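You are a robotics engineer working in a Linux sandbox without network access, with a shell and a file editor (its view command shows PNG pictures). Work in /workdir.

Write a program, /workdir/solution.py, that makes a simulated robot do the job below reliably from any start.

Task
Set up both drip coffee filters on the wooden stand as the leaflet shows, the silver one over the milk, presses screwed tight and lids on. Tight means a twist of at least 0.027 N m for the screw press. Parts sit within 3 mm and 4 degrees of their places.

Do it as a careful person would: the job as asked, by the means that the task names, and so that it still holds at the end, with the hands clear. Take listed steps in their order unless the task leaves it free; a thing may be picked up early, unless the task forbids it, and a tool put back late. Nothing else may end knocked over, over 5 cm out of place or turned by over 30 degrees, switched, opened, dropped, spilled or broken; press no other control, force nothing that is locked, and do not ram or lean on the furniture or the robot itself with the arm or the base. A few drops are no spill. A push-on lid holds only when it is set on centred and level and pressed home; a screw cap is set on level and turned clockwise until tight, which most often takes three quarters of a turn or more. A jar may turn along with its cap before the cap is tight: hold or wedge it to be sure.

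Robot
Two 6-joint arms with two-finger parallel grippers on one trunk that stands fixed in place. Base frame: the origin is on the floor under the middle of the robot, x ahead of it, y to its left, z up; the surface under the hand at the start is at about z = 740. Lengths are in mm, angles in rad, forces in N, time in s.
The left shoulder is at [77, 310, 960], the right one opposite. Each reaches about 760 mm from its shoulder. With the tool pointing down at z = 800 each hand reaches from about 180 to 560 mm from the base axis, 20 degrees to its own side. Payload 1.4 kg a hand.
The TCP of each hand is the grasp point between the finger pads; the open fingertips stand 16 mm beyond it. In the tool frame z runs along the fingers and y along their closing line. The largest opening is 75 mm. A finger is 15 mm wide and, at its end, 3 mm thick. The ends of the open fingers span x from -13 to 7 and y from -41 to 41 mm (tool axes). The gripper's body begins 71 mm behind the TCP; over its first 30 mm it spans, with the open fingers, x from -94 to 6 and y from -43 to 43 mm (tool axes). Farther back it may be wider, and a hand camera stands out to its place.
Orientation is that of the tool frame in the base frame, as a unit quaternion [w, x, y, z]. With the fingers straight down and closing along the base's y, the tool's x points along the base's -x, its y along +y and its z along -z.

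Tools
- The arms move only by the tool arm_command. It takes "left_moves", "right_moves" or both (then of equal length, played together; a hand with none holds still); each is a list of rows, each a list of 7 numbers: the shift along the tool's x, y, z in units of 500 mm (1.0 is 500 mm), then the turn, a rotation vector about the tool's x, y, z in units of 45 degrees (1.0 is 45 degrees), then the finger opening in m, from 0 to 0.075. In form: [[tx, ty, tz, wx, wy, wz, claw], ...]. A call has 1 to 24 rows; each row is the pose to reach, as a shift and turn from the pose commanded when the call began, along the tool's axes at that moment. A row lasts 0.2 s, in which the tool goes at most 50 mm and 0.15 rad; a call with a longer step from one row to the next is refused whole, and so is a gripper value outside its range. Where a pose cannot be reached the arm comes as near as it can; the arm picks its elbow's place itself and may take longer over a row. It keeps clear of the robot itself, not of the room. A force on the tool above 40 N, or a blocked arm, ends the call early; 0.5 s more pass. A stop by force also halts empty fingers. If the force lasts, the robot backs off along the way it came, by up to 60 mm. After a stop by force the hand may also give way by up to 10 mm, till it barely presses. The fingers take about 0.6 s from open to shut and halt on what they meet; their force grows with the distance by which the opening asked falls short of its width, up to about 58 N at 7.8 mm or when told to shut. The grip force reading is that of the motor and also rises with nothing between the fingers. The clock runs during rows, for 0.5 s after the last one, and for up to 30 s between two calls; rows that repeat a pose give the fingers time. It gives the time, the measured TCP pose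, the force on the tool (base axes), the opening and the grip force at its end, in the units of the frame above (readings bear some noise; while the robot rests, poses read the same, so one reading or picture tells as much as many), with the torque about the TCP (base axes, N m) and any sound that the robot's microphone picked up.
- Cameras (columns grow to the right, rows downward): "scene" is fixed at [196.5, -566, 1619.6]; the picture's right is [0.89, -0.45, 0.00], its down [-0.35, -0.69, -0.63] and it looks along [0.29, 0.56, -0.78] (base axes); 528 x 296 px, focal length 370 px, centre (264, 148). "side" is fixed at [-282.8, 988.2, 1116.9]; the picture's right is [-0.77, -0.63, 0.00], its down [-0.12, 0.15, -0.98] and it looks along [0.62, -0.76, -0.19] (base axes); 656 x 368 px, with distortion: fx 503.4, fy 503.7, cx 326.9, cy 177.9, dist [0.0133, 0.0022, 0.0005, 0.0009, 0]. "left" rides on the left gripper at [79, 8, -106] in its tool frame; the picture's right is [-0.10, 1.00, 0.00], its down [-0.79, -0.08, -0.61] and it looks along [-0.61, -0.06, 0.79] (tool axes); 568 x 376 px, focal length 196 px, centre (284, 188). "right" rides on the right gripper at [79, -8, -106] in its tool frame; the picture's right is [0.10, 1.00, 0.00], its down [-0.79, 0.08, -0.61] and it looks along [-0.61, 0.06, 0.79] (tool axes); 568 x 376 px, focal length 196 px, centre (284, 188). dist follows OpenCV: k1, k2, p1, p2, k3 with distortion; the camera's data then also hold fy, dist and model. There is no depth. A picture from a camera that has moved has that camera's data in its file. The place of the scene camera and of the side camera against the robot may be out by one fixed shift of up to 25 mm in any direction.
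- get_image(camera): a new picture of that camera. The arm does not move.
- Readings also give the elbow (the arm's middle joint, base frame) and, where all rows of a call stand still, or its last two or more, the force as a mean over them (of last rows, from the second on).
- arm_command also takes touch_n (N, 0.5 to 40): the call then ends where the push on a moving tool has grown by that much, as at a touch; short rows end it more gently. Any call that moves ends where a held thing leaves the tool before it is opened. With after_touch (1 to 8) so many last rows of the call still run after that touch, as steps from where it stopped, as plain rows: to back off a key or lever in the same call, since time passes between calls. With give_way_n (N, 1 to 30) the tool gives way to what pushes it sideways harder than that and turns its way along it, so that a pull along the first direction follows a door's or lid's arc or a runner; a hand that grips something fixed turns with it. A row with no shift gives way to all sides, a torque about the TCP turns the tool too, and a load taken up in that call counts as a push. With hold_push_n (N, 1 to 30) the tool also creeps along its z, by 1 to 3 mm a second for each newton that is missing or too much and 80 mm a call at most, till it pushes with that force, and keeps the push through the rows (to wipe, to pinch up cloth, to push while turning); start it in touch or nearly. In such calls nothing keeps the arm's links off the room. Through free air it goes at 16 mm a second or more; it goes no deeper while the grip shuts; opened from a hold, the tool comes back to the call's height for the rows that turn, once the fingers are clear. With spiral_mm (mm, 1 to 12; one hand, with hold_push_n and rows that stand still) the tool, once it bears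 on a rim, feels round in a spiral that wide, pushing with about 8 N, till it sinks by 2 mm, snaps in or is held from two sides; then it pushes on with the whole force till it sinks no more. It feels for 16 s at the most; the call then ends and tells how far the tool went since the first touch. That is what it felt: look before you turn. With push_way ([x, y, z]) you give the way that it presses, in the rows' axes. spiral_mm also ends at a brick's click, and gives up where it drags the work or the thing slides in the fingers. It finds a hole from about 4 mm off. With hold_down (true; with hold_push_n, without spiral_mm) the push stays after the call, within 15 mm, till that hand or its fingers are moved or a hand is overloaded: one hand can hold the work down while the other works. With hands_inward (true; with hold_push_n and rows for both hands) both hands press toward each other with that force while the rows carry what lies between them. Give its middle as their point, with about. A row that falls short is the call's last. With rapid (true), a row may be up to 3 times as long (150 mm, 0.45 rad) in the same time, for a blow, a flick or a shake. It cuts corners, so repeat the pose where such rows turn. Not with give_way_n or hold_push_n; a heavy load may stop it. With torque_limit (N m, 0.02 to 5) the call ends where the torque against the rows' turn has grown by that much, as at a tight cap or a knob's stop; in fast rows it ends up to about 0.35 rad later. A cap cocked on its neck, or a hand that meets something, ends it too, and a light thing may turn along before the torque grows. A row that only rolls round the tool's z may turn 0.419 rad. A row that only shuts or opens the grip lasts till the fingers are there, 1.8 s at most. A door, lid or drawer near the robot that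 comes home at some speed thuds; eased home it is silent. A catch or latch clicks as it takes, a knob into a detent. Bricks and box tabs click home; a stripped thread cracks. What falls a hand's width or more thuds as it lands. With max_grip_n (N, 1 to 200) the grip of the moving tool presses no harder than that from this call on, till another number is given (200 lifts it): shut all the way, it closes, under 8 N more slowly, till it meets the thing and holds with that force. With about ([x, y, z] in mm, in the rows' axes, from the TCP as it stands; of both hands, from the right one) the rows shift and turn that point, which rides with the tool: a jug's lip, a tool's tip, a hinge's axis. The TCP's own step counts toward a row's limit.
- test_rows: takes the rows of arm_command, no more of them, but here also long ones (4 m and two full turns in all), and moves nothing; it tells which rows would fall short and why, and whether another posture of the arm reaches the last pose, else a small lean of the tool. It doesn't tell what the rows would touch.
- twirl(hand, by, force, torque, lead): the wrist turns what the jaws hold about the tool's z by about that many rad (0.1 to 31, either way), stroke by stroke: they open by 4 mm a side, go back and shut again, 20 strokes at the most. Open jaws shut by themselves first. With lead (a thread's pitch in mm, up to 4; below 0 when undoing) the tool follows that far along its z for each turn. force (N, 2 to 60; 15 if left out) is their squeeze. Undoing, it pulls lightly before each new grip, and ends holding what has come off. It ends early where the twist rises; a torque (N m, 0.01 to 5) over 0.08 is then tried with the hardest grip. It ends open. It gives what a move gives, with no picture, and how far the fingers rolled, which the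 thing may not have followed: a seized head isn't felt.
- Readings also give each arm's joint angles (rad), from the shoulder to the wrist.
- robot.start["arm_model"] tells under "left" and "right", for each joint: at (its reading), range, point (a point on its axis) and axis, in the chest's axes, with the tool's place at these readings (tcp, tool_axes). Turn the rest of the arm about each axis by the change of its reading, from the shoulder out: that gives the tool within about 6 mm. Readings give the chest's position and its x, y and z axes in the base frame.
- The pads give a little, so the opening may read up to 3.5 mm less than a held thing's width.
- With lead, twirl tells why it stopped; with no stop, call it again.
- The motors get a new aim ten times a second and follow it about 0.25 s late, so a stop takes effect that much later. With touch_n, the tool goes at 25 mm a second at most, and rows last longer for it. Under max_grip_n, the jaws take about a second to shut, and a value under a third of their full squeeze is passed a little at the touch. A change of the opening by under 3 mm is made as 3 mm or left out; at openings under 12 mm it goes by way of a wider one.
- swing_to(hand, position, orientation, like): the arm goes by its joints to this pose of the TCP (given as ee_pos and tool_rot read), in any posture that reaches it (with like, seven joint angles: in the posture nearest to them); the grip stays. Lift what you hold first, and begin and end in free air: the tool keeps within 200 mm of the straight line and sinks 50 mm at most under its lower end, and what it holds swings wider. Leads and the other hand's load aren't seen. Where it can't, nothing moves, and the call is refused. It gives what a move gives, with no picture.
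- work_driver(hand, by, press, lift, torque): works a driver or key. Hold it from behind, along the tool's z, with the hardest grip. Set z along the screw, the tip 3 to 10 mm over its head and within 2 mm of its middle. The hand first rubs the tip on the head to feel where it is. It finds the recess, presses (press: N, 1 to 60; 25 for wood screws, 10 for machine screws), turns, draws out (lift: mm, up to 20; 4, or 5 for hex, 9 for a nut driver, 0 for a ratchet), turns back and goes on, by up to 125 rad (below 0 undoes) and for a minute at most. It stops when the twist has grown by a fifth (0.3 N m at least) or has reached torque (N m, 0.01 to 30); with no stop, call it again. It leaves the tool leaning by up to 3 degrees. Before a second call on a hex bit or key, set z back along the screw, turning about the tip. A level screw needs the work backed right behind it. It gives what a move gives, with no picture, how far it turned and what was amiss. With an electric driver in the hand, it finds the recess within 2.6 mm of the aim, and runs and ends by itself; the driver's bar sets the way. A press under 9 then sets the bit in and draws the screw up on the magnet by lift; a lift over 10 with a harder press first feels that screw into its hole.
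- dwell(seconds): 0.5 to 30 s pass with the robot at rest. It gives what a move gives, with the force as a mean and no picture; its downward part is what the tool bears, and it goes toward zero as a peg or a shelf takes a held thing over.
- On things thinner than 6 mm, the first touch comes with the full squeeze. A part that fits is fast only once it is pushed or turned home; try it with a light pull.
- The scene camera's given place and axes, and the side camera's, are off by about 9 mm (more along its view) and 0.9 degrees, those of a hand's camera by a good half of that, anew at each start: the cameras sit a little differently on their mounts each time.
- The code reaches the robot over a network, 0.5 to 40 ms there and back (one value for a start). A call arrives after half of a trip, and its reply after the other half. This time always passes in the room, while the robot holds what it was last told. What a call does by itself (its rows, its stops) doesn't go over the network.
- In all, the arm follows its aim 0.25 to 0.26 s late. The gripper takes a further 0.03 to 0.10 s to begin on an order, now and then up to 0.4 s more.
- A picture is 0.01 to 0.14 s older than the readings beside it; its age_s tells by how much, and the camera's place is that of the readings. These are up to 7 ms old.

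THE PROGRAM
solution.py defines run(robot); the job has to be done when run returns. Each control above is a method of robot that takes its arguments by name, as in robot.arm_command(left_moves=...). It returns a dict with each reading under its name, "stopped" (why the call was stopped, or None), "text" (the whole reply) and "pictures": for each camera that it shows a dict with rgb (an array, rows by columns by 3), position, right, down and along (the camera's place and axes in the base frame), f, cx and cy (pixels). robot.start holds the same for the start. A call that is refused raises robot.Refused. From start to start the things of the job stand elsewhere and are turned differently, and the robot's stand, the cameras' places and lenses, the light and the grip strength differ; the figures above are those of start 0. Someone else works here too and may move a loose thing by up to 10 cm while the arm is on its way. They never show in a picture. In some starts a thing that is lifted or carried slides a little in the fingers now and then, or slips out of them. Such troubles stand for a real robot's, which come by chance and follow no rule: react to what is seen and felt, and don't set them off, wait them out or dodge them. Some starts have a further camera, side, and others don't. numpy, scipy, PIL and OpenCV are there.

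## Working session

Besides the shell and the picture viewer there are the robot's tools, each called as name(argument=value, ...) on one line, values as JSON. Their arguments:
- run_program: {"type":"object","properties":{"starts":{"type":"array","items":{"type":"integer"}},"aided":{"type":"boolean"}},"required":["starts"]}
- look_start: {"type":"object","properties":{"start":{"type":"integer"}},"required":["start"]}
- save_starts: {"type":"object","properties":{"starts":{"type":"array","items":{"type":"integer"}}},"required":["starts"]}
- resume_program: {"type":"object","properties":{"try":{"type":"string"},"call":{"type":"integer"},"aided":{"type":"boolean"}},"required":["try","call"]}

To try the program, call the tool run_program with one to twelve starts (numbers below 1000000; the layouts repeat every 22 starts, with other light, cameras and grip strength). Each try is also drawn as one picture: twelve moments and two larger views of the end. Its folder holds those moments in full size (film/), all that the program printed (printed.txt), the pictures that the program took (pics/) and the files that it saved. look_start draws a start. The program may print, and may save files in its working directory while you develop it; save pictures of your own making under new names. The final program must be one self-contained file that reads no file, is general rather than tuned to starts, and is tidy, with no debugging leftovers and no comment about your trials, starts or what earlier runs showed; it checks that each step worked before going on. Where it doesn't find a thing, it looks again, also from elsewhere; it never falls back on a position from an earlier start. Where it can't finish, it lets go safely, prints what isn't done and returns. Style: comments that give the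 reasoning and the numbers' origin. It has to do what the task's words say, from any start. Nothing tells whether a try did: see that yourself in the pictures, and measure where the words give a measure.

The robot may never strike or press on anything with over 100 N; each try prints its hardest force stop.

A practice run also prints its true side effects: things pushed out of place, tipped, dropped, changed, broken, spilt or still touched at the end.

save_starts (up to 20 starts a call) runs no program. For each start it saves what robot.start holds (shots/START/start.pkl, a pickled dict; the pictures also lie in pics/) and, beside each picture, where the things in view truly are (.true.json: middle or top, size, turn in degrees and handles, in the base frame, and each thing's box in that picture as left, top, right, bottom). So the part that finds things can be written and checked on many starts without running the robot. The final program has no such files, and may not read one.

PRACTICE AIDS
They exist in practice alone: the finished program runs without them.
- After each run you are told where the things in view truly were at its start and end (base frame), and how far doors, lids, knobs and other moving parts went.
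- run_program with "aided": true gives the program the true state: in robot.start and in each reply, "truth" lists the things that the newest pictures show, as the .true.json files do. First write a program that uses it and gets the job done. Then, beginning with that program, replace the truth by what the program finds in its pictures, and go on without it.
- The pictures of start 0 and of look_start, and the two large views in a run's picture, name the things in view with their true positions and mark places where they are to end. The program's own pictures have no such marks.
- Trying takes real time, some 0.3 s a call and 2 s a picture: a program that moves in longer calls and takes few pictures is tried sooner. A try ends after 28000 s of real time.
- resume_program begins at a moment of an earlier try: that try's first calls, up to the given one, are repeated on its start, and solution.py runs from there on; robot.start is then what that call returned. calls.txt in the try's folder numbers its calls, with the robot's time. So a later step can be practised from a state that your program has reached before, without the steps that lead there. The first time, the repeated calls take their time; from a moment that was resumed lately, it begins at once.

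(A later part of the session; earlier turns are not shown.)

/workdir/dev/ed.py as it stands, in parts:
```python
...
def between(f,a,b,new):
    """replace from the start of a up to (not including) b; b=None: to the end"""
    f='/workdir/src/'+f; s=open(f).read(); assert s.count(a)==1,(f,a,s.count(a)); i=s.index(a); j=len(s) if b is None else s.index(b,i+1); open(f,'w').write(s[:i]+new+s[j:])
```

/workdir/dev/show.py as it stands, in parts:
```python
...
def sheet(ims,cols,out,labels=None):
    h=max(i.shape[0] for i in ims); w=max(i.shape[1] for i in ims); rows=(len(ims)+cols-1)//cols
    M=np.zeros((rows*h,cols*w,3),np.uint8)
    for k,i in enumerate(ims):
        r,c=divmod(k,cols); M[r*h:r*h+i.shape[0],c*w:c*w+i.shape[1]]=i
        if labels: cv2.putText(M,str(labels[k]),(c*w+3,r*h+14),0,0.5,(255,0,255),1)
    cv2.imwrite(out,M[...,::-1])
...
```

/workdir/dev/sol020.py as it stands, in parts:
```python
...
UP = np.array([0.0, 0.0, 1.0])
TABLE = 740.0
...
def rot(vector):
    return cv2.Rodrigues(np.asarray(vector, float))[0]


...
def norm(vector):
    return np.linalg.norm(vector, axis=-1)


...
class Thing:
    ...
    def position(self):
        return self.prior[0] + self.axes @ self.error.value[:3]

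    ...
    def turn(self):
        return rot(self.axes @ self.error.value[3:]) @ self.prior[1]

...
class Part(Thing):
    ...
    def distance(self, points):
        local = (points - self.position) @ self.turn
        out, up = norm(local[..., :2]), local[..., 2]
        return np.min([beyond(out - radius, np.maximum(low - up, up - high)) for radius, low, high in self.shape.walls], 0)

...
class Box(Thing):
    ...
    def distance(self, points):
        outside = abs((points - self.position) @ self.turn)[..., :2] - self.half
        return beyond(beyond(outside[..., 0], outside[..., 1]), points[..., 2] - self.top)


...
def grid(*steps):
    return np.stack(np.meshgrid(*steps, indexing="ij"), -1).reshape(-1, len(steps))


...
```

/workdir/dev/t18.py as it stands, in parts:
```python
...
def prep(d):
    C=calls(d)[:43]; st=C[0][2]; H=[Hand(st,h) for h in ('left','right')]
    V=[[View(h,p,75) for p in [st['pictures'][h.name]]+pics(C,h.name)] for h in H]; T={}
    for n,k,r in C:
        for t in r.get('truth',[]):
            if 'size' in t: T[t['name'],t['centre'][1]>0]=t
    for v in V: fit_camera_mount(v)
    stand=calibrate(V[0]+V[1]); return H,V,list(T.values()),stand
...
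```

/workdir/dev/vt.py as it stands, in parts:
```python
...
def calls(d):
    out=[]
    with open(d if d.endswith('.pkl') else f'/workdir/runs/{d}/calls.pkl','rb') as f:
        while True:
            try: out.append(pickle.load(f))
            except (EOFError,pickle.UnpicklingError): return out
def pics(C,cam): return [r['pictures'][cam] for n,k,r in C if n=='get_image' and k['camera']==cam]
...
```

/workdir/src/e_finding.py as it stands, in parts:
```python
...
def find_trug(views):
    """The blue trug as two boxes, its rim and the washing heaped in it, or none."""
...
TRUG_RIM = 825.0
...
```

```bash
cd /workdir && cat src/g_job.py
```

```text
SURVEY = [(400, 330, 960, 0, 25), (380, 530, 950, 0, 22), (440, 420, 920, -25, 25), (500, 320, 920, 0, 35),
          (430, 330, 910, 5, 10), (440, 170, 920, 30, 25), (470, 200, 920, -5, 35), (390, 140, 910, -50, 15),
          (470, 70, 920, -10, 42), (400, 170, 940, -75, 25)]
LEVELS = (GLASS, SAUCER, CHAMBER, PRESS, LID)
SQUEEZE = 22.0
PUSH = 10.0


class Lost(Trouble):
    """A thing isn't where it was last seen."""


class Job:
    def __init__(self, robot):
        self.robot = robot
        self.arms = [Arm(robot, name) for name in ("left", "right")]
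        self.stand, self.clutter = None, []
        self.parts = [Part(f"{colour} filter's {shape.name}", shape) for shape in LEVELS for colour in ("silver", "red")]
        for index, part in enumerate(self.parts):
            part.side = 1 - 2 * (index % 2)
            if part.shape is not GLASS:
                part.below = self.parts[index - (4 if part.shape is LID else 2)]

    def things(self, but=None):
        return [self.stand] + [part for part in self.parts if part is not but]

    def obstacles(self, part=None, at=None):
        """All that the hand must keep off, which the part in work and the stack that stands at this place are not."""
        return self.clutter + [thing for thing in self.things(part) if at is None or thing is self.stand
                               or norm((thing.position - at)[:2]) > 30]

    def stack(self, side):
        return [part for part in self.parts if part.seated and part.side == side]

    def seat(self, part):
        recess = self.stand.recess(part.side)
        if part.below is None:
            return recess
        under = part.below.position
        aside = (recess - under) * [1, 1, 0]
        return under + aside * min(0.5, 0.5 / (norm(aside) + 1e-6)) + UP * part.shape.rise

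    def survey(self):
        views = []
        for arm in self.arms:
            own = [View(arm, self.robot.start["pictures"][arm.name], OPEN)]
            for x, y, z, yaw, tilt in SURVEY:
                arm.move((np.array([x, y * arm.side, z]), facing(yaw * arm.side, tilt)))
                own.append(arm.look())
            arm.move(arm.rest)
            fit_camera_mount(own)
            views += own
        self.stand = calibrate(views)
        if self.stand is None:
            raise Trouble("the stand wasn't found")
        if self.stand.turn[1, 0] < 0:
            self.stand.put(self.stand.position, rot(UP * np.pi) @ self.stand.turn, [20, 20, 0, 0, 0, 0.1])
        self.clutter = find_trug(views)
        lost = find_parts(views, self.parts, [self.stand], self.clutter)
        if lost:
            raise Trouble(f"the {lost[0].name} wasn't found")
        for part in self.parts:
            if part.lean < 5:
                part.put([*part.position[:2], BOARD], np.eye(3), [5, 5, 0.5, 0.002, 0.002, 0])
        fit(views, self.things(), (3, 2), also=self.arms + views)
        note("surveyed", self)

    def travel(self, arm, goal, opening=None):
        arm.trim = np.zeros(6)
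        for other in self.arms:
            if other is not arm and gap(other.pose, other.rest) > 30:
                self.travel(other, other.rest)
        stops = route(arm, goal, self.obstacles(arm.held))
        arm.opening = arm.opening if opening is None else opening
        arm.move(*stops, speed=22 if arm.held else 32)

    def plan(self, part):
        """The arm and the tilt to take the part with."""
        seat, shape, options = self.seat(part), part.shape, []
        for arm in self.arms:
            for tilt in TILTS:
                hold = planned_hold(shape, tilt)
                take = best_heading(arm, shape, hold, part.position, part.axis, self.obstacles(part, part.position), 20)
                give = best_heading(arm, shape, hold, seat, UP, self.obstacles(part, seat), shape.entry + 15)
                options.append((take[0], 1.5 * give[0], arm, tilt, take[1]))
        direct = min(options, key=lambda option: option[0] + option[1])
        take, give = (min(options, key=lambda option: option[k]) for k in (0, 1))
        note("plan", part.name, [(round(o[0], 1), round(o[1], 1), o[2].name, o[3]) for o in (direct, take, give)])
        if not np.isfinite(take[0] + give[1]):
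            raise Trouble(f"the {part.name} is out of reach")
        if direct[0] + direct[1] <= take[0] + give[1] + 8:
            return (*direct[2:], None)
        for cost, _, arm, tilt, yaw in sorted(options, key=lambda option: option[0]):
            spot = self.free_spot(part, [(arm, planned_hold(shape, tilt)), (give[2], planned_hold(shape, give[3]))])
            if spot is not None and np.isfinite(cost):
                return arm, tilt, yaw, spot
        raise Trouble(f"there is no room to set the {part.name} down")

    def free_spot(self, part, holds):
        """A place on the bare table in front of the boards where each of these arms can have the part, held so."""
        spots, options = grid(np.arange(290, 361, 35), np.arange(-240, 241, 40), [TABLE]), []
        for obstacle in self.obstacles(part):
            spots = spots[obstacle.distance(spots + 10 * UP) > 55]
        for spot in spots:
            cost = sum(best_heading(arm, part.shape, hold, spot, UP, self.obstacles(part), 20)[0] for arm, hold in holds)
            options.append((cost + norm(spot - part.position) / 200, tuple(spot)))
        cost, spot = min(options, default=(np.inf, None))
        note("spot", round(cost, 1), spot)
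        return np.array(spot) if np.isfinite(cost) else None

    def sight(self, arm, part, views, prior):
        """Look at a part that the hand is coming up to, and trim the arm's readings to match."""
        view, others = arm.look(), self.things(part)
        views.append(view)
        if len(views) == 1:
            near = part.position + grid(*[np.arange(-14, 15, 2)] * 2, [0])
            settle_on(views, part, near, np.tile(part.axis, (len(near), 1)), others)
        else:
            register(view, [part], others, [view])
        part.renew(*prior, [6, 6, 2, 0.03, 0.03, 0])
        fit(views, [part], (3, 2, 2), others, also=views)
        arm.trim = view.error.value.copy()
        fit([view], [part], (2,), others, still=True)
        note("sight", arm, part)
        if part.agreement < 0.5:
            raise Lost(f"the {part.name} isn't where it was")

    def pick(self, arm, part, tilt, yaw):
        shape, views, prior = part.shape, [], (part.position, part.turn)
        hold = planned_hold(shape, tilt)

        def grasp():
            return stance(hold, part.position, part.axis, yaw)

        self.travel(arm, backed(grasp(), 75), shape.opening)
        self.sight(arm, part, views, prior)
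        arm.move(backed(grasp(), 22), speed=15)
        self.sight(arm, part, views, prior)
        for _ in range(4):
            arm.move(grasp(), speed=8)
            self.sight(arm, part, views, prior)
            miss = (arm.pose[0] - grasp()[0]) @ part.turn
            note("grasp miss", miss)
            if abs(miss[2]) < shape.leeway[1] and norm(miss[:2]) < shape.leeway[0]:
                break
            arm.move(backed(grasp(), 8), speed=8)
        else:
            raise Trouble(f"the fingers didn't come to the {part.name}")
        position, tool = arm.pose
        arm.grip(0, max_grip_n=SQUEEZE)
        arm.held, arm.hold = part, (((part.position - position) @ tool) * [1, 0, 1], part.axis @ tool)
        part.seated = False
        self.check_grip(arm)
        arm.move(raised(arm.pose, 20), speed=8, lift=shape.weight)
        self.measure_hold(arm, arm.look())

    def check_grip(self, arm):
        part = arm.held
        note("width", arm.read("grip_width"), arm.read("gripper_force"))
        if abs(arm.read("grip_width") - part.shape.grip_width) > 3.5:
            raise Trouble(f"the {part.name} isn't between the pads")

    def measure_hold(self, arm, view):
        part, (foot, axis) = arm.held, arm.hold
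        part.put(view.position + view.tool @ foot, leaning(view.tool @ axis), [3, 1, 3, 0.01, 0.05, 0.01], view.tool)
        others = [part.below] if part.below and part.below.seated else []
        fit([view], [part], (4, 3, 2, 2), others)
        if part.agreement < 0.5:
            holds = [(PAD + turn @ (foot - PAD - axis * slide) + [ahead, 0, 0], turn @ axis)
                     for swing, slide, ahead in grid(np.arange(-0.6, 0.61, 0.05), np.arange(-6, 40, 2), np.arange(-8, 9, 2))
                     for turn in [rot([0, swing, 0])]]
            feet, axes = np.array(holds).transpose(1, 0, 2) @ view.tool.T
            settle_on([view], part, view.position + feet, axes, [])
        note("hold", arm, part)
        if part.agreement < 0.4:
            raise Trouble(f"the {part.name} isn't to be seen in the hand")
        arm.hold = (part.position - view.position) @ view.tool, part.axis @ view.tool
        view.others = [copy.copy(part)]

    def sight_stack(self, arm, view, side, extra=()):
        """Fit what stands on this side of the stand, and trim the arm's readings to match."""
        stack = [part for part in self.stack(side) if part.shape is not PRESS]
        view.error = Unknown(2 * view.error.spread)
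        view.error.value += arm.trim
        view.update()
        self.stand.loosen(np.zeros(6))
        for part in stack:
            part.loosen([1, 1, 0, 0, 0, 0])
        seen = [self.stand, *stack, *extra]
        others = [thing for thing in self.things(arm.held) if thing not in seen]
        register(view, seen, others, [view])
        fit([view], seen, (3, 2, 2), others, also=[view])
        arm.trim = view.error.value + view.q - arm.q
        if (stack or [self.stand])[-1].agreement < 0.4:
            raise Lost(f"the {(stack or [self.stand])[-1].name} isn't where it was")
        return seen

    def sight_seat(self, arm):
        """Look at the held part and the stack under it. Gives the way from the part's foot to its seat."""
        part, view = arm.held, arm.look()
        self.check_grip(arm)
        self.measure_hold(arm, view)
        seen = self.sight_stack(arm, view, part.side)
        part.put(view.position + view.tool @ arm.hold[0], leaning(view.tool @ arm.hold[1]), np.zeros(6))
        note("seat", arm, part, self.seat(part) - part.position, seen)
        return self.seat(part) - part.position

    def place(self, arm):
        part, shape = arm.held, arm.held.shape
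        cost, yaw = best_heading(arm, shape, arm.hold, self.seat(part), UP, self.obstacles(part, self.seat(part)),
                                 shape.entry + 15)
        if not np.isfinite(cost):
            raise Trouble(f"held as it is, the {part.name} can't be brought to its seat")

        def over(height):
            return stance(arm.hold, self.seat(part) + UP * height, UP, yaw)

        self.travel(arm, over(shape.entry + 26))
        self.sight_seat(arm)
        for _ in range(6):
            arm.move(over(shape.entry + 4), speed=6)
            way = self.sight_seat(arm)
            for _ in range(3):
                if 1.1 < norm(way[:2]) < 5:
                    arm.nudge(part.position, way)
                    way = self.sight_seat(arm)
            if norm(way[:2]) < 1.8:
                left = max(shape.entry - 10, 0)
                arm.move(raised(arm.pose, way[2] + left - 2.5), speed=4, free=False)
                way = self.sight_seat(arm)
                if way[2] + left > -max(shape.entry / 2, 3) if not left else way[2] + left > -5:
                    if left:
                        arm.move(over(-1), speed=5, free=False)
                    return
            arm.move(raised(arm.pose, shape.entry + 10 + way[2]), speed=6)
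        raise Trouble(f"the {part.name} didn't go into its seat")

    def let_go(self, arm):
        part = arm.held
        arm.lift = 0.0
        arm.grip(part.shape.opening)
        arm.held = None
        arm.move(backed(arm.pose, 15), backed(arm.pose, 70), speed=12)

    def set_down(self, arm, spot):
        part = arm.held
        yaw = best_heading(arm, part.shape, arm.hold, spot, UP, self.obstacles(part), 20)[1]
        self.travel(arm, stance(arm.hold, spot + 25 * UP, UP, yaw))
        self.check_grip(arm)
        self.measure_hold(arm, arm.look())
        arm.move(stance(arm.hold, spot - 3 * UP, UP, yaw), speed=6, free=False)
        self.let_go(arm)
        part.put(spot, np.eye(3), np.zeros(6))

    def check_seated(self, arm, part):
        part.put(self.seat(part), np.eye(3), [2, 2, 3, 0.08, 0.08, 0])
        seen = self.sight_stack(arm, arm.look(), part.side, [part])
        way = self.seat(part) - part.position
        note("seated", arm, part, way, seen)
        if part.agreement < 0.4 or abs(way[2]) > 2.5 or norm(way[:2]) > 3.5 or part.lean > 3.5:
            raise Trouble(f"the {part.name} doesn't sit right")
        part.put([*part.position[:2], self.seat(part)[2]], np.eye(3), np.zeros(6))
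        part.seated = True

    def set_in(self, part):
        for _ in range(3):
            arm, tilt, yaw, spot = self.plan(part)
            self.pick(arm, part, tilt, yaw)
            if spot is None:
                self.place(arm)
                self.let_go(arm)
                self.check_seated(arm, part)
                return arm
            self.set_down(arm, spot)

    def sight_press(self, arm, press):
        """Look at the press in its chamber. Gives how far it has sunk since the start of its thread."""
        height = press.position[2]
        press.put([*press.below.position[:2], height], np.eye(3), [0, 0, 1.5, 0, 0, 0])
        view = arm.look()
        seen = self.sight_stack(arm, view, press.side)
        press.put([*press.below.position[:2], height], np.eye(3), [0.3, 0.3, 1.5, 0, 0, 0])
        fit([view], [press], (3, 2, 2), [press.below])
        note("press", arm, press, seen)
        return self.seat(press)[2] - press.position[2]

    def stroke(self, arm, press, angle):
        arm.grip(0, max_grip_n=SQUEEZE)
        if abs(arm.read("grip_width") - PRESS.grip_width) > 3:
            raise Trouble(f"the knob of the {press.name} isn't between the pads")
        pose = arm.pose
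        arm.follow([pose] * 3, lift=-PUSH, free=False)
        shares = eased(int(angle / 7) + 3)
        arm.follow([about(pose, press.position, -angle * share) for share in shares], free=False)
        note("stroke", arm, press)
        arm.follow([arm.pose] * 2, lift=0.0, free=False)
        arm.grip(PRESS.opening)

    def screw(self, press):
        obstacles = self.obstacles(press, press.position)
        options = [(*widest_stroke(arm, tilt, press.position, obstacles), tilt, arm)
                   for arm in self.arms for tilt in range(0, 51, 5)]
        angle, yaw, tilt, arm = max(options, key=lambda option: min(option[0], 150) / (1 + (option[2] / 42) ** 4))
        angle, yaw = min(angle, 150), yaw - angle / 2
        note("screw", angle, yaw, tilt, arm.name)
        if angle < 25:
            raise Trouble(f"there is no room to turn the {press.name}")

        def grasp(aside=0.0):
            return stance(planned_hold(PRESS, tilt), press.position, UP, yaw + aside)

        def swing(start, end):
            arm.follow([grasp(start + (end - start) * share) for share in eased(int(abs(end - start) / 7) + 3)])

        self.travel(arm, backed(grasp(), 40), PRESS.opening)
        self.sight_press(arm, press)
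        arm.move(backed(grasp(), 15), speed=10)
        self.sight_press(arm, press)
        arm.move(grasp(), speed=6)
        swing(0, angle / 2)
        for stroke in range(int(8.5 * 360 / angle) + 1):
            self.sight_press(arm, press)
            note("knob miss", (arm.pose[0] - grasp(angle / 2)[0]) @ rot(UP * np.radians(yaw + angle / 2)))
            self.stroke(arm, press, angle)
            swing(-angle / 2, angle / 2)
        swing(angle / 2, 0)
        self.sight_press(arm, press)
        arm.move(backed(arm.pose, 15), backed(arm.pose, 40), speed=10)
        self.sight_press(arm, press)
        press.tight = True
```

```bash
cd /workdir && cat dev/hook.py dev/e2.py dev/replay.py dev/ed.py dev/lg.sh dev/t18.py dev/build.sh dev/show.py dev/t12.py
```

```text
# ---- dev hook
import pickle, time, traceback
np.set_printoptions(precision=1, suppress=True, linewidth=200, legacy='1.25')
class Recorder:
    def __init__(s, robot):
        s._r = robot; s.start = robot.start; s.Refused = robot.Refused; s.f = open('calls.pkl', 'wb'); s.n = 0; s.truth = {}; s.t = 0; s.all = []
        pickle.dump(('start', {}, robot.start), s.f); s.note(robot.start)
    def note(s, r):
        s.t = r.get('time_s', s.t); s.seen = [t for t in r.get('truth', []) if 'size' in t]
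        s.truth.update({(t['name'], 'press' in t['name'] and t['centre'][1] > 0): t for t in s.seen}); s.all = list(s.truth.values())
    def __getattr__(s, name):
        def call(**kw):
            r = getattr(s._r, name)(**kw); s.n += 1
            pickle.dump((name, kw, {k: v for k, v in r.items() if k != 'text' or r.get('stopped')}), s.f); s.f.flush(); s.note(r)
            return r
        return call

LOGF = open('log.txt', 'w'); G = {}; DATA = []
KEY = {'glass': ('glass of', 'tumbler'), 'saucer': ('silver filter saucer', 'red filter saucer'), 'chamber': ('silver filter chamber', 'red filter chamber'), 'press': ('screw press',) * 2, 'lid': ('silver filter lid', 'red filter lid')}
def true_of(part, seen=None):
    seen = G['r'].seen if seen is None else seen
    if isinstance(part, Stand): c = [t for t in seen if 'stand' in t['name']]
    else: c = [t for t in seen if KEY[part.shape.name][part.side < 0] in t['name']]
    t = min(c, key=lambda t: norm(np.array(t['centre']) - part.position), default=None)
    return None if t is None or norm(np.array(t['centre']) - part.position) > 150 else t
def middle(part): return part.position + part.axis * part.shape.height / 2
def to_true(p): return G['turn'] @ (p - G['mine']) + G['true'] if 'turn' in G else p
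def err(part):
    t = true_of(part)
    return '?' if t is None else '%s t%d/%d' % (to_true(middle(part)) - t['centre'], part.lean, t['tilt'])
def note(kind, *a):
    r = G['r']; o = a
    if kind == 'surveyed':
        J = G['job'] = a[0]; t = true_of(J.stand, r.all)
        if t:
            d = (t['yaw'] - np.degrees(np.arctan2(J.stand.turn[1, 0], J.stand.turn[0, 0])) + 90) % 180 - 90
            G.update(turn=rot(UP * np.radians(d)), mine=J.stand.position, true=np.array([*t['centre'][:2], TABLE])); r.seen = r.all
        o = [err(p) for p in J.parts] + [np.degrees(h.error.value[3:6]) for h in J.arms] + [h.mount_shift for h in J.arms] + [(b.position, b.half) for b in J.clutter[:1]]
    if kind == 'sight': o = 'a%.2f' % a[1].agreement, err(a[1]), 'trim', a[0].trim * 1e3
    if kind == 'hold':
        foot, ax = a[0].hold; o = 'a%.2f' % a[1].agreement, 'pad(ahead,side,h)', (PAD - foot) @ stance(a[0].hold, np.zeros(3), UP, 0)[1].T, 'tilt %.1f %.1f' % (np.degrees(np.arctan2(-ax[0], -ax[2])), np.degrees(ax[1])), err(a[1])
    if kind in ('seat', 'seated'):
        arm, part, way, seen = a; J = G['job']; t = true_of(part); u = true_of(part.below or J.stand); Y = rot(UP * np.arctan2(arm.pose[1][0, 1] * -1, arm.pose[1][1, 1]))
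        mine = part.position - (part.below.position if part.below else J.stand.recess(part.side)); tw = None
        if t and u:
            c = np.array(u['centre'], float)
            if part.below is None:
                d = rot(UP * np.radians(u['yaw']))[:, 0] * 60; c = min(c + d, c - d, key=lambda p: norm(p[:2] - t['centre'][:2]))
            tw = (np.array(t['centre']) - c) * [1, 1, 0] @ Y + UP * (t['foot_top_z'][0] - J.seat(part)[2])
        o = 'rel', mine * [1, 1, 0] @ Y - UP * way[2], 'true', tw, 't%.1f/%s' % (part.lean, t and t['tilt']), 'a', ' '.join('%.2f' % s.agreement for s in seen), 'trim', arm.trim * 1e3, 'F', arm.read('contact_force')
        DATA.append(dict(kind=kind, n=r.n, shape=part.shape.name, side=part.side, arm=arm.name, mine=mine @ Y, way=way @ Y, true=tw, tilt=np.degrees(np.arccos(-arm.pose[1][2, 2]))))
    if kind in ('press', 'stroke'):
        arm, press = a[:2]; J = G['job']; t = true_of(press); u = true_of(press.below); o = []
        if kind == 'press':
            o = ['a%.2f/%.2f' % (press.agreement, press.below.agreement), 'sunk %.1f' % (J.seat(press)[2] - press.position[2])]
            if t and u: o += ['true %.0f' % (u['centre'][2] + 11.5 - t['centre'][2]), 'rel', (t['yaw'] - u['yaw']) % 360, 'ch', u['yaw'], u['centre'], u['tilt']]
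        else: o = ['Tz', arm.read('wrist_torque')[2], 'F', arm.read('contact_force'), 'w', arm.read('grip_width')]
    print('%d %.0fs %s' % (r.n, r.t, kind), *o, file=LOGF, flush=True)
def begin(robot):
    G['r'] = robot = Recorder(robot); return robot
def finish():
    pickle.dump(DATA, open('data.pkl', 'wb'))
_cs=Job.check_seated
def _lenient(s,arm,part):
    try: _cs(s,arm,part)
    except Trouble as e:
        note('LENIENT',e); part.put(s.seat(part),np.eye(3),np.zeros(6)); part.seated=True
Job.check_seated=_lenient
def run(robot):
    robot=begin(robot); J=Job(robot); done=''
    try:
        J.survey()
        for sh in LEVELS:
            for p in sorted([p for p in J.parts if p.shape is sh],key=lambda p:-J.stand.recess(p.side)[0]):
                J.set_in(p); done+=sh.name[0]
                if sh is PRESS: J.screw(p); done+='!'
    except Exception as e:
        note('FAIL',traceback.format_exc() if not isinstance(e,Trouble) else e); print(repr(e))
    print(done); finish()
"""Replay a recorded run through the current code: replay(dir, hookfile, watch)"""
import sys,os,pickle,glob,tempfile
sys.path.insert(0,'/workdir/dev')
import vt
class End(BaseException): pass
class Fake:
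    class Refused(Exception): pass
    def __init__(s,C): s.C=C; s.start=C[0][2]; s.i=0
    def __getattr__(s,name):
        def call(**kw):
            if s.i+1>=len(s.C) or s.C[s.i+1][0]!=name: raise End(f'diverged at {s.i+1} {name}')
            s.i+=1; return s.C[s.i][2]
        return call
def load(hooks=('hook.py','e2.py')):
    os.chdir(tempfile.mkdtemp()); ns={'__name__':'sol'}
    import types; m=types.ModuleType('sol'); sys.modules['sol']=m; ns=m.__dict__
    exec(''.join(open(f).read() for f in sorted(glob.glob('/workdir/src/[a-y]_*.py'))+['/workdir/dev/'+h for h in hooks]),ns)
    ns['pickle']=types.SimpleNamespace(dump=lambda *a:None)
    return m
def replay(d,watch=None,hooks=('hook.py','e2.py'),patch=None):
    m=load(hooks); R=Fake(vt.calls(d)); old=m.note
    if patch: patch(m)
    def note(*a):
        old(*a)
        if watch: watch(m,R.i,*a)
    m.note=note
    try: m.run(R)
    except End as e: print(e)
    return m,open('log.txt').read()
def shots(d,W,kinds=None,r=75,size=500,hooks=('hook.py','e2.py')):
    """overlay pictures at the given call numbers (also where the program failed)"""
    from vt import crop,overlay
    ims={}; last={}
    def patch(m):
        old=m.Arm.look
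        def look(s): last['v']=old(s); last['n']=s.robot.n; last['arm']=s; return last['v']
        m.Arm.look=look
    def watch(m,i,kind,*a):
        if i in W and last.get('n')==i and 'job' in m.G:
            J=m.G['job']; v=last['v']; T=[t for t in J.things() if m.norm(t.position-v.position)<170]
            ims[i]=crop(overlay(v,T,4),v,v.position+v.tool@[0,0,30],r,4,size)
            if i==max(W) and kind not in('hold','width'): raise End('done')
    m,log=replay(d,watch,hooks,patch); return [ims[k] for k in sorted(ims)],log
def sub(f,a,b):
    f='/workdir/src/'+f; s=open(f).read(); assert s.count(a)==1,(f,a,s.count(a)); open(f,'w').write(s.replace(a,b))
def between(f,a,b,new):
    """replace from the start of a up to (not including) b; b=None: to the end"""
    f='/workdir/src/'+f; s=open(f).read(); assert s.count(a)==1,(f,a,s.count(a)); i=s.index(a); j=len(s) if b is None else s.index(b,i+1); open(f,'w').write(s[:i]+new+s[j:])
#!/bin/bash
# lg.sh run_start from [to]  : compact log
awk -v a=${2:-0} -v b=${3:-9999} '$1+0>=a && $1+0<=b' /workdir/runs/$1/log.txt | grep -v " route [01] \| width \| pool " | sed -e 's/ trim \[[^]]*\]//' -e 's/pad(ahead,side,h) //' -e 's/\[ */[/g; s/ *\]/]/g; s/  */ /g' -e "s/filter's //g" | cut -c1-${W:-130}
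from vt import *
import vt
def prep(d):
    C=calls(d)[:43]; st=C[0][2]; H=[Hand(st,h) for h in ('left','right')]
    V=[[View(h,p,75) for p in [st['pictures'][h.name]]+pics(C,h.name)] for h in H]; T={}
    for n,k,r in C:
        for t in r.get('truth',[]):
            if 'size' in t: T[t['name'],t['centre'][1]>0]=t
    for v in V: fit_camera_mount(v)
    stand=calibrate(V[0]+V[1]); return H,V,list(T.values()),stand
if __name__=='__main__':
    H,V,T,stand=prep(sys.argv[1]); views=V[0]+V[1]; cl=find_trug(views); print([(b.position,b.half) for b in cl])
    old=vt.candidates
    def cand(vs,sh,k,c):
        for s,p,sil in old(vs,sh,k,c):
            m=p.position+p.axis*sh.height/2; t=min(T,key=lambda t:norm(m-t['centre']))
            if sh in(GLASS,CHAMBER): print(sh.name,'%.2f a%.2f'%(s,p.agreement),m,'lean %d'%p.lean,'sil %.2f'%sil,t['name'] if norm(m-t['centre'])<25 else '')
            yield s,p,sil
    vt.candidates=cand
    parts=[Part('p%d'%i,sh) for sh in LEVELS for i in range(2)]; find_parts(views,parts,[stand],cl)
    for t in T:
        if 'milk' in t['name'] or 'red filter chamber' in t['name']:
            sh=GLASS if 'milk' in t['name'] else CHAMBER; vs=V[t['centre'][1]<0]; p=Part('',sh); near=grid(*[np.arange(-14,15,2)]*2,[0])+[*t['centre'][:2],748]
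            s=settle_on(vs,p,near,np.tile(UP,(len(near),1)),[stand]); print(t['name'],'%.2f a%.2f'%(s,p.agreement),p.position,p.lean,[round(likeness([v],sh,p.position[None],p.axis[None],1.3,[stand])[0],2) for v in vs],likeness(vs,sh,p.position[None],p.axis[None],1.3,[stand]))
#!/bin/bash
# usage: build.sh [hook files...]
cd /workdir; cat src/[a-y]_*.py "$@" > solution.py; python -m py_compile solution.py && wc -l solution.py
import sys,pickle,cv2,numpy as np
def sheet(ims,cols,out,labels=None):
    h=max(i.shape[0] for i in ims); w=max(i.shape[1] for i in ims); rows=(len(ims)+cols-1)//cols
    M=np.zeros((rows*h,cols*w,3),np.uint8)
    for k,i in enumerate(ims):
        r,c=divmod(k,cols); M[r*h:r*h+i.shape[0],c*w:c*w+i.shape[1]]=i
        if labels: cv2.putText(M,str(labels[k]),(c*w+3,r*h+14),0,0.5,(255,0,255),1)
    cv2.imwrite(out,M[...,::-1])
def up(i,s): return cv2.resize(np.ascontiguousarray(i),None,fx=s,fy=s,interpolation=cv2.INTER_CUBIC)
exec(open('/workdir/dev/vt.py').read())
def world(s,side_lean=True):
    class R: start=start(s)
    J=Job(R); T=truth(s)
    t=[t for t in T if 'stand' in t['name']][0]; J.stand=Stand(t['centre'][:2],np.radians(t['yaw']%180))
    B=[t for t in T if 'board' in t['name']]; yb=[b['centre'][1] for b in B if b['centre'][1]<0][0]
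    tr=[t['centre'][1] for t in T if 'trug' in t['name']] or [-567]
    J.clutter=[Box([585,tr[0]],0,np.array([150,117.5])+2-i,top) for i,top in ((0,825),(25,860))]
    for t in T:
        for k,sh in SH.items():
            if k in t['name']:
                c=np.array(t['centre']); sil=c[1]>0 if sh is PRESS else 'silver' in t['name'] or 'milk' in t['name']
                p=[p for p in J.parts if p.shape is sh and (p.side>0)==sil][0]; ax=UP
                if t['tilt']>3:
                    b=min(B,key=lambda b:norm(c-b['centre'])); Rb=rot(UP*np.radians(b['yaw'])); l=(c-b['centre'])@Rb/[130,125,1e9]; d=Rb[:,abs(l).argmax()]*np.sign(l[abs(l).argmax()])
                    ax=UP*np.cos(np.radians(t['tilt']))+d*np.sin(np.radians(t['tilt']))
                p.put(c-ax*sh.height/2,leaning(ax),np.zeros(6))
    return J
if __name__=='__main__':
  for s in range(22):
    J=world(s); o=''; t0=time.time()
    for sh in LEVELS:
        for p in sorted([p for p in J.parts if p.shape is sh],key=lambda p:-J.stand.recess(p.side)[0]):
            o+=' '+sh.name[0].upper()
            for k in range(3):
                NOTES.clear()
                try: a,tilt,yaw,spot=J.plan(p)
                except Trouble as e: o+='FAIL'; break
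                d,tk,gv=NOTES[0][2]
                if spot is None: o+='%s%d:%.0f/%.0f'%(a.name[0],tilt,d[0],d[1]); break
                o+='%s%d:%.0f>'%(a.name[0],tilt,tk[0]); p.put(spot,np.eye(3),np.zeros(6))
            p.put(J.seat(p),np.eye(3),np.zeros(6)); p.seated=True
    print(s,o,'%.0fs'%(time.time()-t0))
```

```bash
cd /workdir && cat dev/vt.py | head -70 && cd dev && python -c "
from vt import *
from show import *
C=calls('020_start2')[:43]
P=pics(C,'right')
sheet([P[k]['rgb'][::-1,::-1] for k in (0,1,2,3)],2,'/workdir/pics/a.png')
for n,k,r in C:
    for t in r.get('truth',[]):
        if 'trug' in t['name'] or 'shirt' in t['name']: print(t); 
    if n=='get_image' and any('trug' in t['name'] for t in r.get('truth',[])): break
"; grep -h " pool " /workdir/runs/0{18,19,20}*/log.txt | cut -d' ' -f4- | sort | awk '{printf "%s; ", $0} END {print ""}'
```

```text
import sys,pickle,time,glob; sys.path.insert(0,'/workdir/dev')
exec(''.join(open(f).read() for f in sorted(glob.glob('/workdir/src/[a-y]_*.py'))))
from show import *; from truth import truth
np.set_printoptions(precision=1,suppress=True,linewidth=190)
def start(s): return pickle.load(open(f'/workdir/shots/{s}/start.pkl','rb'))
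SH={'glass of':GLASS,'tumbler':GLASS,'saucer':SAUCER,'chamber':CHAMBER,'screw press':PRESS,'filter lid':LID}
def true_things(T):
    out=[]
    for t in T:
        if 'stand' in t['name']: out.insert(0,Stand(t['centre'][:2],np.radians(t['yaw'])))
        for k,sh in SH.items():
            if k in t['name'] and t['tilt']<2: out.append(Part(t['name'],sh,[*t['centre'][:2],t['foot_top_z'][0]]))
    return out
def overlay(v,things,s=2,col=(0,255,0),others=None,mask=False):
    im=up(v.image.clip(0,255).astype(np.uint8),s)
    if mask: im[up(v.free,s)==0,2]=160
    for t in things:
        P,T=t.edges(v.eye,3.5*norm(v.eye-t.position)/v.focal); px,n,_=v.normals(P,T); k=v.shows(px)
        for o in (others or things): k&=~o.hides(v.eye,P)
        for u in px[k]: cv2.circle(im,tuple(((u*s-.5)*16).astype(int).tolist()),9,col,-1,cv2.LINE_AA,4)
    return im
def crop(im,v,X,r,s=2,size=400):
    u=(v.project(np.array(X,float))[0]*s).astype(int); r=int(r*s); im=np.pad(im,((r,r),(r,r),(0,0))); u=u.clip(0,np.array(im.shape[1::-1])-2*r)
    return cv2.resize(im[u[1]:u[1]+2*r,u[0]:u[0]+2*r],(size,size),interpolation=cv2.INTER_AREA if 2*r>size else cv2.INTER_LINEAR)
def resid(V,things,acc,maxd=400,reach=2):
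    for v in V:
        for t in things:
            if norm(v.eye-t.position)>maxd: continue
            loc,tg,n,w=match(v,t,things,reach)
            if not len(loc): continue
            P=t.position+loc@t.turn.T; miss,wr=v.misfit(P,tg,n); g=wr[:,:3]@t.turn; e=(v.eye-t.position)@t.turn
            for l,m,gg,ww in zip(loc,miss,g,w):
                if t.name=='stand':
                    c=np.array([np.sign(l[0])*60,0]); r=norm(l[:2]-c)
                    if abs(r-RECESS_RADIUS)<.1: o=unit(l[:2]-c); key=('stand','recess',0)
                    else: ax=int(abs(abs(l[1])-STAND_HALF[1])<.01); o=np.eye(2)[ax]*np.sign(l[ax]); key=('stand','xy'[ax],round(l[2]))
                    key+=('near' if o@(e[:2]-l[:2])>0 else 'far',)
                else:
                    r=round(float(norm(l[:2])),1); o=unit(l[:2]); z=round(float(l[2]),1); sh=t.shape
                    nm=t.name.replace('filter ','')[:12]
                    if any(abs(r-a)<.06 and abs(z-b)<.06 for a,b,_ in sh.rims): key=(nm,r,z,'near' if o@unit(e[:2])>0.5 else 'far' if o@unit(e[:2])<-0.5 else 'side')
                    else: key=(nm,r,'wall','')
                acc.setdefault(key,[]).append((m,gg[:2]@o,gg[2],ww))
def report(acc):
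    last=None
    for k in sorted(acc,key=str):
        a=np.array(acc[k]); w=a[:,3]/(1+(a[:,0]/0.7)**2); g=np.hypot(a[:,1],a[:,2]); sg=np.sign(a[:,1]+1e-9)
        d=-a[:,0]*sg/g
        print(('\n%-13s'%k[0] if k[0]!=last else '')+' |%s %s %s: %+.1f~%.1f w%.1f'%(*k[1:],np.median(d),1.48*np.median(abs(d-np.median(d))),a[:,3].mean()),end=''); last=k[0]
    print()
def calls(d):
    out=[]
    with open(d if d.endswith('.pkl') else f'/workdir/runs/{d}/calls.pkl','rb') as f:
        while True:
            try: out.append(pickle.load(f))
            except (EOFError,pickle.UnpicklingError): return out
def pics(C,cam): return [r['pictures'][cam] for n,k,r in C if n=='get_image' and k['camera']==cam]
def survey_views(d):
    C=calls(d); st=C[0][2]; H=[Hand(st,h) for h in ('left','right')]
    V=[[View(h,p,75) for p in [st['pictures'][h.name]]+pics(C,h.name)] for h in H]
    T={}
    for n,k,r in C:
        for t in r.get('truth',[]):
            if 'size' in t: T[t['name'],t['centre'][1]>0]=t
    return H,V,list(T.values())
NOTES=[]
def note(*a): NOTES.append(a)
{'name': 'blue washing trug', 'centre': [585.0, -567.0, 782.0], 'size': [300.0, 235.0, 85.0], 'yaw': 180.0, 'tilt': 0, 'foot_top_z': [740.0, 825.0]}
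{'name': 'yellow t-shirt', 'centre': [594.0, -570.0, 777.0], 'corners': [[549.0, -669.0, 747.0], [694.0, -500.0, 748.0], [645.0, -469.0, 749.0], [476.0, -618.0, 753.0]], 'top_z': 856.0, 'own_corners': [[590.0, -491.0, 746.0], [598.0, -563.0, 746.0], [496.0, -619.0, 746.0], [671.0, -516.0, 746.0]], 'lies_open': 0.21, 'neck': [571.0, -654.0, 750.0]}
{'name': 'blue washing trug', 'centre': [585.0, -567.0, 782.0], 'size': [300.0, 235.0, 85.0], 'yaw': 180.0, 'tilt': 0, 'foot_top_z': [740.0, 825.0]}
{'name': 'yellow t-shirt', 'centre': [594.0, -570.0, 777.0], 'corners': [[549.0, -669.0, 747.0], [694.0, -500.0, 748.0], [645.0, -469.0, 749.0], [476.0, -618.0, 753.0]], 'top_z': 856.0, 'own_corners': [[590.0, -491.0, 746.0], [598.0, -563.0, 746.0], [496.0, -619.0, 746.0], [671.0, -516.0, 746.0]], 'lies_open': 0.21, 'neck': [571.0, -654.0, 750.0]}
{'name': 'blue washing trug', 'centre': [585.0, -567.0, 782.0], 'size': [300.0, 235.0, 85.0], 'yaw': 180.0, 'tilt': 0, 'foot_top_z': [740.0, 825.0]}
{'name': 'yellow t-shirt', 'centre': [594.0, -570.0, 777.0], 'corners': [[549.0, -669.0, 747.0], [694.0, -500.0, 748.0], [645.0, -469.0, 749.0], [476.0, -618.0, 753.0]], 'top_z': 856.0, 'own_corners': [[590.0, -491.0, 746.0], [598.0, -563.0, 746.0], [496.0, -619.0, 746.0], [671.0, -516.0, 746.0]], 'lies_open': 0.21, 'neck': [571.0, -654.0, 750.0]}
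chamber [0.58, 0.34, 0.3, 0.17] [0.57, 0.54]; chamber [0.67, 0.64, 0.37, 0.29] [-0.6, 0.55]; chamber [0.69, 0.54, 0.25, 0.24] [-0.61, 0.56]; chamber [0.69, 0.65, 0.3, 0.27] [-0.65, 0.47]; chamber [0.69, 0.68, 0.33, 0.32] [0.5, -0.61]; chamber [0.7, 0.63, 0.37, 0.29] [-0.61, 0.56]; chamber [0.7, 0.68, 0.33, 0.31] [-0.61, 0.51]; chamber [0.72, 0.63, 0.27, 0.25] [-0.64, 0.46]; chamber [0.72, 0.63, 0.3, 0.28] [-0.64, 0.47]; chamber [0.75, 0.64, 0.35, 0.28] [-0.53, 0.51]; glass [0.38, 0.38, 0.32, 0.15] [-0.17, 0.17]; glass [0.39, 0.12, 0.1, 0.08] [-0.14]; glass [0.42, 0.36, 0.1, 0.09] [-0.19, 0.22]; glass [0.42, 0.36, 0.11, 0.09] [-0.19, 0.2]; glass [0.43, 0.39, 0.09, 0.09] [-0.18, 0.23]; glass [0.46, 0.42, 0.1, 0.09] [0.19, -0.23]; glass [0.46, 0.45, 0.15, 0.09] [-0.23, 0.2]; glass [0.48, 0.42, 0.15, 0.14] [0.16, -0.18]; glass [0.48, 0.43, 0.15, 0.14] [0.17, -0.21]; glass [0.51, 0.39, 0.18, 0.17] [-0.17, 0.25]; lid [0.67, 0.65, 0.27, 0.21] [-0.48, 0.8]; lid [0.7, 0.65, 0.23, 0.2] [-0.3, 0.87]; lid [0.71, 0.67, 0.28, 0.23] [-0.46, 0.76]; lid [0.71, 0.68, 0.22, 0.16] [-0.39, 0.77]; lid [0.73, 0.65, 0.25, 0.18] [-0.3, 0.87]; lid [0.73, 0.69, 0.23, 0.16] [-0.39, 0.77]; lid [0.73, 0.69, 0.23, 0.17] [-0.39, 0.77]; lid [0.74, 0.68, 0.28, 0.24] [0.79, -0.26]; lid [0.74, 0.71, 0.27, 0.24] [0.79, -0.25]; lid [0.75, 0.67, 0.21, 0.2] [0.82, -0.38]; press [0.56, 0.56, 0.22, 0.18] [439.51, -177.08]; press [0.57, 0.53, 0.15, 0.15] [-265.8, 383.5]; press [0.57, 0.55, 0.26, 0.16] [300.2, -311.64]; press [0.57, 0.57, 0.21, 0.17] [-311.36, 299.9]; press [0.59, 0.57, 0.27, 0.2] [368.15, -304.23]; press [0.6, 0.55, 0.3, 0.17] [311.98, -393.98]; press [0.6, 0.58, 0.15, 0.1] [312.02, -393.02]; press [0.61, 0.55, 0.09, 0.08] [-316.6, 199.02]; press [0.61, 0.59, 0.22, 0.2] [368.01, -304.51]; press [0.61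, 0.6, 0.2, 0.15] [368.03, -304.5]; saucer [0.64, 0.62, 0.33, 0.23] [0.77, -0.49]; saucer [0.67, 0.6, 0.34, 0.28] [0.82, -0.48]; saucer [0.68, 0.62, 0.34, 0.23] [0.72, -0.48]; saucer [0.68, 0.65, 0.33, 0.24] [-0.49, 0.68]; saucer [0.69, 0.62, 0.26, 0.23] [-0.48, 0.7]; saucer [0.69, 0.63, 0.32, 0.28] [-0.49, 0.83]; saucer [0.69, 0.63, 0.34, 0.22] [0.72, -0.49]; saucer [0.69, 0.65, 0.33, 0.29] [-0.49, 0.83]; saucer [0.7, 0.62, 0.34, 0.22] [0.72, -0.48]; saucer [0.7, 0.64, 0.25, 0.24] [-0.48, 0.7]; 
```

View /workdir/pics/a.png

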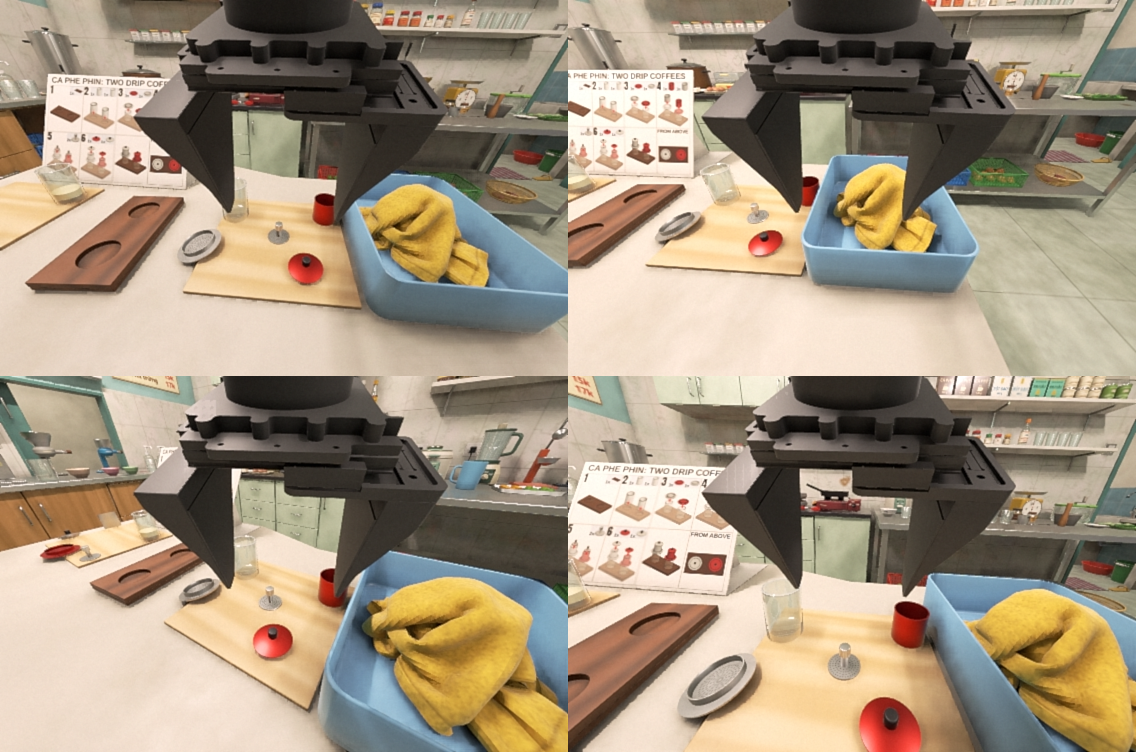

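```bash
cd /workdir/dev && python - <<'E'
from ed import *
between('e_finding.py','def find_trug(views):','TRUG_RIM = 825.0','''def find_trug(views):
    """The blue trug as two boxes, its rim and the washing heaped in it, or none."""
    cells = grid(np.arange(250, 850, 4), np.arange(-850, 850, 4), [0])
    for height in (TRUG_RIM, TABLE + 12):
        shown, blue = np.zeros((2, len(cells)))
        for view in views:
            colours, seen = view.colours(cells + UP * height)
            shown += seen
            blue += seen & (colours[:, 2] > 1.25 * colours[:, 0]) & (colours[:, 1] > colours[:, 0])
        cells = cells[(shown >= 3) & (blue == shown)]
        if len(cells) < 100:
            return []
    points = cells[norm(cells - np.median(cells, 0)) < 260, :2].astype(np.float32)
    centre, sides, angle = cv2.minAreaRect(points)
    return [Box(centre, np.radians(angle), np.array(sides) / 2 + 6 - inset, top)
            for inset, top in ((0, TRUG_RIM), (25, TRUG_RIM + 35))]


''')
E
cat > t19.py <<'E'
from t18 import *
import os
R=[d for d in sorted(os.listdir('/workdir/runs')) if d[:3] in ('016','018','020')]
S={}
for d in R:
    try: H,V,T,stand=prep(d)
    except Exception as e: print(d,'x',repr(e)[:50]); continue
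    cl=find_trug(V[0]+V[1]); t=[t for t in T if 'trug' in t['name']]
    if not cl: print(d,'none',t); continue
    b=cl[0]; c=b.position[:2]+np.array([[1,1],[1,-1],[-1,-1],[-1,1]])*b.half@b.turn[:2,:2].T
    print(d,c[np.argsort(c[:,1]*1000//150000*1000+c[:,0])].round().ravel(),'true',t and (t[0]['centre'][0]-150,t[0]['centre'][0]+150,t[0]['centre'][1]-117.5,t[0]['centre'][1]+117.5,t[0]['yaw']))
E
time python t19.py; du -sh /workdir/runs; df -h /workdir | tail -1
```

```text
016_start0 [ 413. -601.  472. -683.  730. -498.  671. -417.] true (435.0, 735.0, -684.5, -449.5, 180.0)
016_start1 [ 397. -609.  476. -669.  585. -363.  664. -423.] true (435.0, 735.0, -634.5, -399.5, 180.0)
016_start10 [ 445. -755.  505. -749.  428. -561.  487. -555.] true (435.0, 735.0, -734.5, -499.5, 180.0)
016_start2 [ 454. -702.  503. -687.  422. -599.  471. -584.] true (435.0, 735.0, -684.5, -449.5, 180.0)
016_start3 [ 469. -673.  520. -643.  415. -579.  466. -550.] true (435.0, 735.0, -634.5, -399.5, 180.0)
016_start4 [ 382. -630.  472. -726.  710. -503.  620. -407.] true (435.0, 735.0, -684.5, -449.5, 180.0)
016_start5 [ 464. -634.  502. -713.  738. -500.  776. -578.] true (435.0, 735.0, -734.5, -499.5, 180.0)
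016_start6 [ 447. -630.  507. -635.  453. -560.  512. -565.] true (435.0, 735.0, -634.5, -399.5, 180.0)
016_start7 [ 391. -660.  495. -720.  642. -468.  538. -407.] true (435.0, 735.0, -684.5, -449.5, 180.0)
016_start8 [ 440. -648.  652. -648.  440. -404.  652. -404.] true (435.0, 735.0, -634.5, -399.5, 180.0)
016_start9 [ 452. -604.  452. -692.  504. -692.  504. -604.] true (435.0, 735.0, -684.5, -449.5, 180.0)
018_start12 [ 452. -624.  452. -688.  508. -688.  508. -624.] true (435.0, 735.0, -684.5, -449.5, 180.0)
018_start13 [ 440. -640.  504. -640.  440. -584.  504. -584.] true (435.0, 735.0, -634.5, -399.5, 180.0)
018_start14 [ 418. -671.  489. -713.  638. -465.  568. -423.] true (435.0, 735.0, -684.5, -449.5, 180.0)
020_start13 [ 421. -622.  489. -661.  562. -376.  630. -416.] true (435.0, 735.0, -634.5, -399.5, 180.0)
020_start2 none [{'name': 'blue washing trug', 'centre': [585.0, -567.0, 782.0], 'size': [300.0, 235.0, 85.0], 'yaw': 180.0, 'tilt': 0, 'foot_top_z': [740.0, 825.0]}]
020_start3 [ 444. -648.  516. -648.  444. -588.  516. -588.] true (435.0, 735.0, -634.5, -399.5, 180.0)
1.5G	/workdir/runs
/dev/vda        252G  3.2G   78G   4% /
real	0m13.139s
user	0m12.686s
sys	0m0.320s
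```

```bash
cd /workdir/dev && python - <<'E'
from ed import *
between('e_finding.py','def find_trug(views):','TRUG_RIM = 825.0','''def find_trug(views):
    """The blue trug as two boxes, its rim and the washing heaped in it, or none."""
    cells = grid(np.arange(250, 850, 4), np.arange(-850, 850, 4), [TRUG_RIM])
    shown, blue = np.zeros((2, len(cells)))
    for view in views:
        colours, seen = view.colours(cells)
        shown += seen
        blue += seen & (colours[:, 2] > 1.25 * colours[:, 0]) & (colours[:, 1] > colours[:, 0])
    points = cells[(shown >= 3) & (blue == shown)]
    if len(points) < 200:
        return []
    points = points[norm(points - np.median(points, 0)) < 260]
    # The near walls look blue at rim height too, so the blue reaches too far toward the cameras. Its far sides are
    # true, and the box is laid against them, turned so that it holds the most blue.
    away, boxes = points.mean(0) - np.mean([view.eye for view in views], 0), []
    for yaw in np.radians(np.arange(0, 180, 1.5)):
        axes = rot(UP * yaw)[:, :2] * np.sign(away @ rot(UP * yaw)[:, :2])
        along = points @ axes
        centre = np.percentile(along, 99.5, 0) - TRUG_HALF + 2
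        boxes.append(((abs(along - centre) < TRUG_HALF).all(1).sum(), yaw, axes[:2] @ centre))
    _, yaw, centre = max(boxes, key=lambda box: box[0])
    return [Box(centre, yaw, TRUG_HALF + 2 - inset, top) for inset, top in ((0, TRUG_RIM), (25, TRUG_RIM + 35))]


TRUG_HALF = np.array([150, 117.5])
''')
E
time python t19.py
```

```text
016_start0 [ 431. -668.  735. -660.  424. -429.  728. -421.] true (435.0, 735.0, -684.5, -449.5, 180.0)
016_start1 [ 426. -638.  730. -638.  426. -399.  730. -399.] true (435.0, 735.0, -634.5, -399.5, 180.0)
016_start10 [ 438. -750.  742. -750.  438. -511.  742. -511.] true (435.0, 735.0, -734.5, -499.5, 180.0)
016_start2 [ 438. -692.  741. -676.  425. -454.  729. -438.] true (435.0, 735.0, -684.5, -449.5, 180.0)
016_start3 [ 446. -646.  750. -646.  446. -407.  750. -407.] true (435.0, 735.0, -634.5, -399.5, 180.0)
016_start4 [ 431. -699.  735. -691.  425. -460.  729. -452.] true (435.0, 735.0, -684.5, -449.5, 180.0)
016_start5 [ 456. -721.  760. -705.  444. -483.  747. -467.] true (435.0, 735.0, -734.5, -499.5, 180.0)
016_start6 [ 440. -631.  744. -623.  434. -392.  738. -384.] true (435.0, 735.0, -634.5, -399.5, 180.0)
016_start7 [ 442. -698.  746. -698.  442. -459.  746. -459.] true (435.0, 735.0, -684.5, -449.5, 180.0)
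016_start8 [ 450. -642.  754. -642.  450. -403.  754. -403.] true (435.0, 735.0, -634.5, -399.5, 180.0)
016_start9 [ 436. -692.  739. -676.  423. -454.  727. -438.] true (435.0, 735.0, -684.5, -449.5, 180.0)
018_start12 [ 430. -686.  734. -686.  430. -447.  734. -447.] true (435.0, 735.0, -684.5, -449.5, 180.0)
018_start13 [ 426. -638.  730. -638.  426. -399.  730. -399.] true (435.0, 735.0, -634.5, -399.5, 180.0)
018_start14 [ 444. -694.  748. -686.  438. -455.  742. -447.] true (435.0, 735.0, -684.5, -449.5, 180.0)
020_start13 [ 430. -638.  734. -638.  430. -399.  734. -399.] true (435.0, 735.0, -634.5, -399.5, 180.0)
020_start2 [ 431. -685.  735. -677.  425. -446.  729. -438.] true (435.0, 735.0, -684.5, -449.5, 180.0)
020_start3 [ 442. -646.  746. -646.  442. -407.  746. -407.] true (435.0, 735.0, -634.5, -399.5, 180.0)
real	0m12.502s
user	0m12.427s
sys	0m0.236s
```

```bash
cd /workdir/dev && python - <<'E'
from t18 import *
import os
R=[d for d in sorted(os.listdir('/workdir/runs')) if d[:3] in ('016','018','020')]
for d in R:
    H,V,T,stand=prep(d)
    b=find_trug(V[0]+V[1])[0]; t=[t for t in T if 'trug' in t['name']][0]; s=[t for t in T if 'stand' in t['name']][0]
    dd=(s['yaw']-np.degrees(np.arctan2(stand.turn[1,0],stand.turn[0,0]))+90)%180-90; Rr=rot(UP*np.radians(dd))
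    P=np.array([[x,t['centre'][1]+117.5,800] for x in (450,585,720)]); mine=(P-[*s['centre'][:2],740])@Rr+stand.position
    print(d[4:],b.distance(mine).round(),end='; ')
E
```

```text
start0 [-17. -24. -17.]; start1 [-3. -2. -1.]; start10 [7. 5. 4.]; start2 [  2.  -6. -14.]; start3 [6. 6. 6.]; start4 [ 5.  1. -2.]; start5 [-21. -25.  -7.]; start6 [ -6.  -8. -11.]; start7 [11. 12. 13.]; start8 [3. 3. 2.]; start9 [ -5. -12.  -9.]; start12 [-2. -3. -4.]; start13 [-1. -1. -1.]; start14 [ 4. -1. -5.]; start13 [-1. -1. -1.]; start2 [ -5.  -9. -14.]; start3 [6. 6. 6.]; 
```

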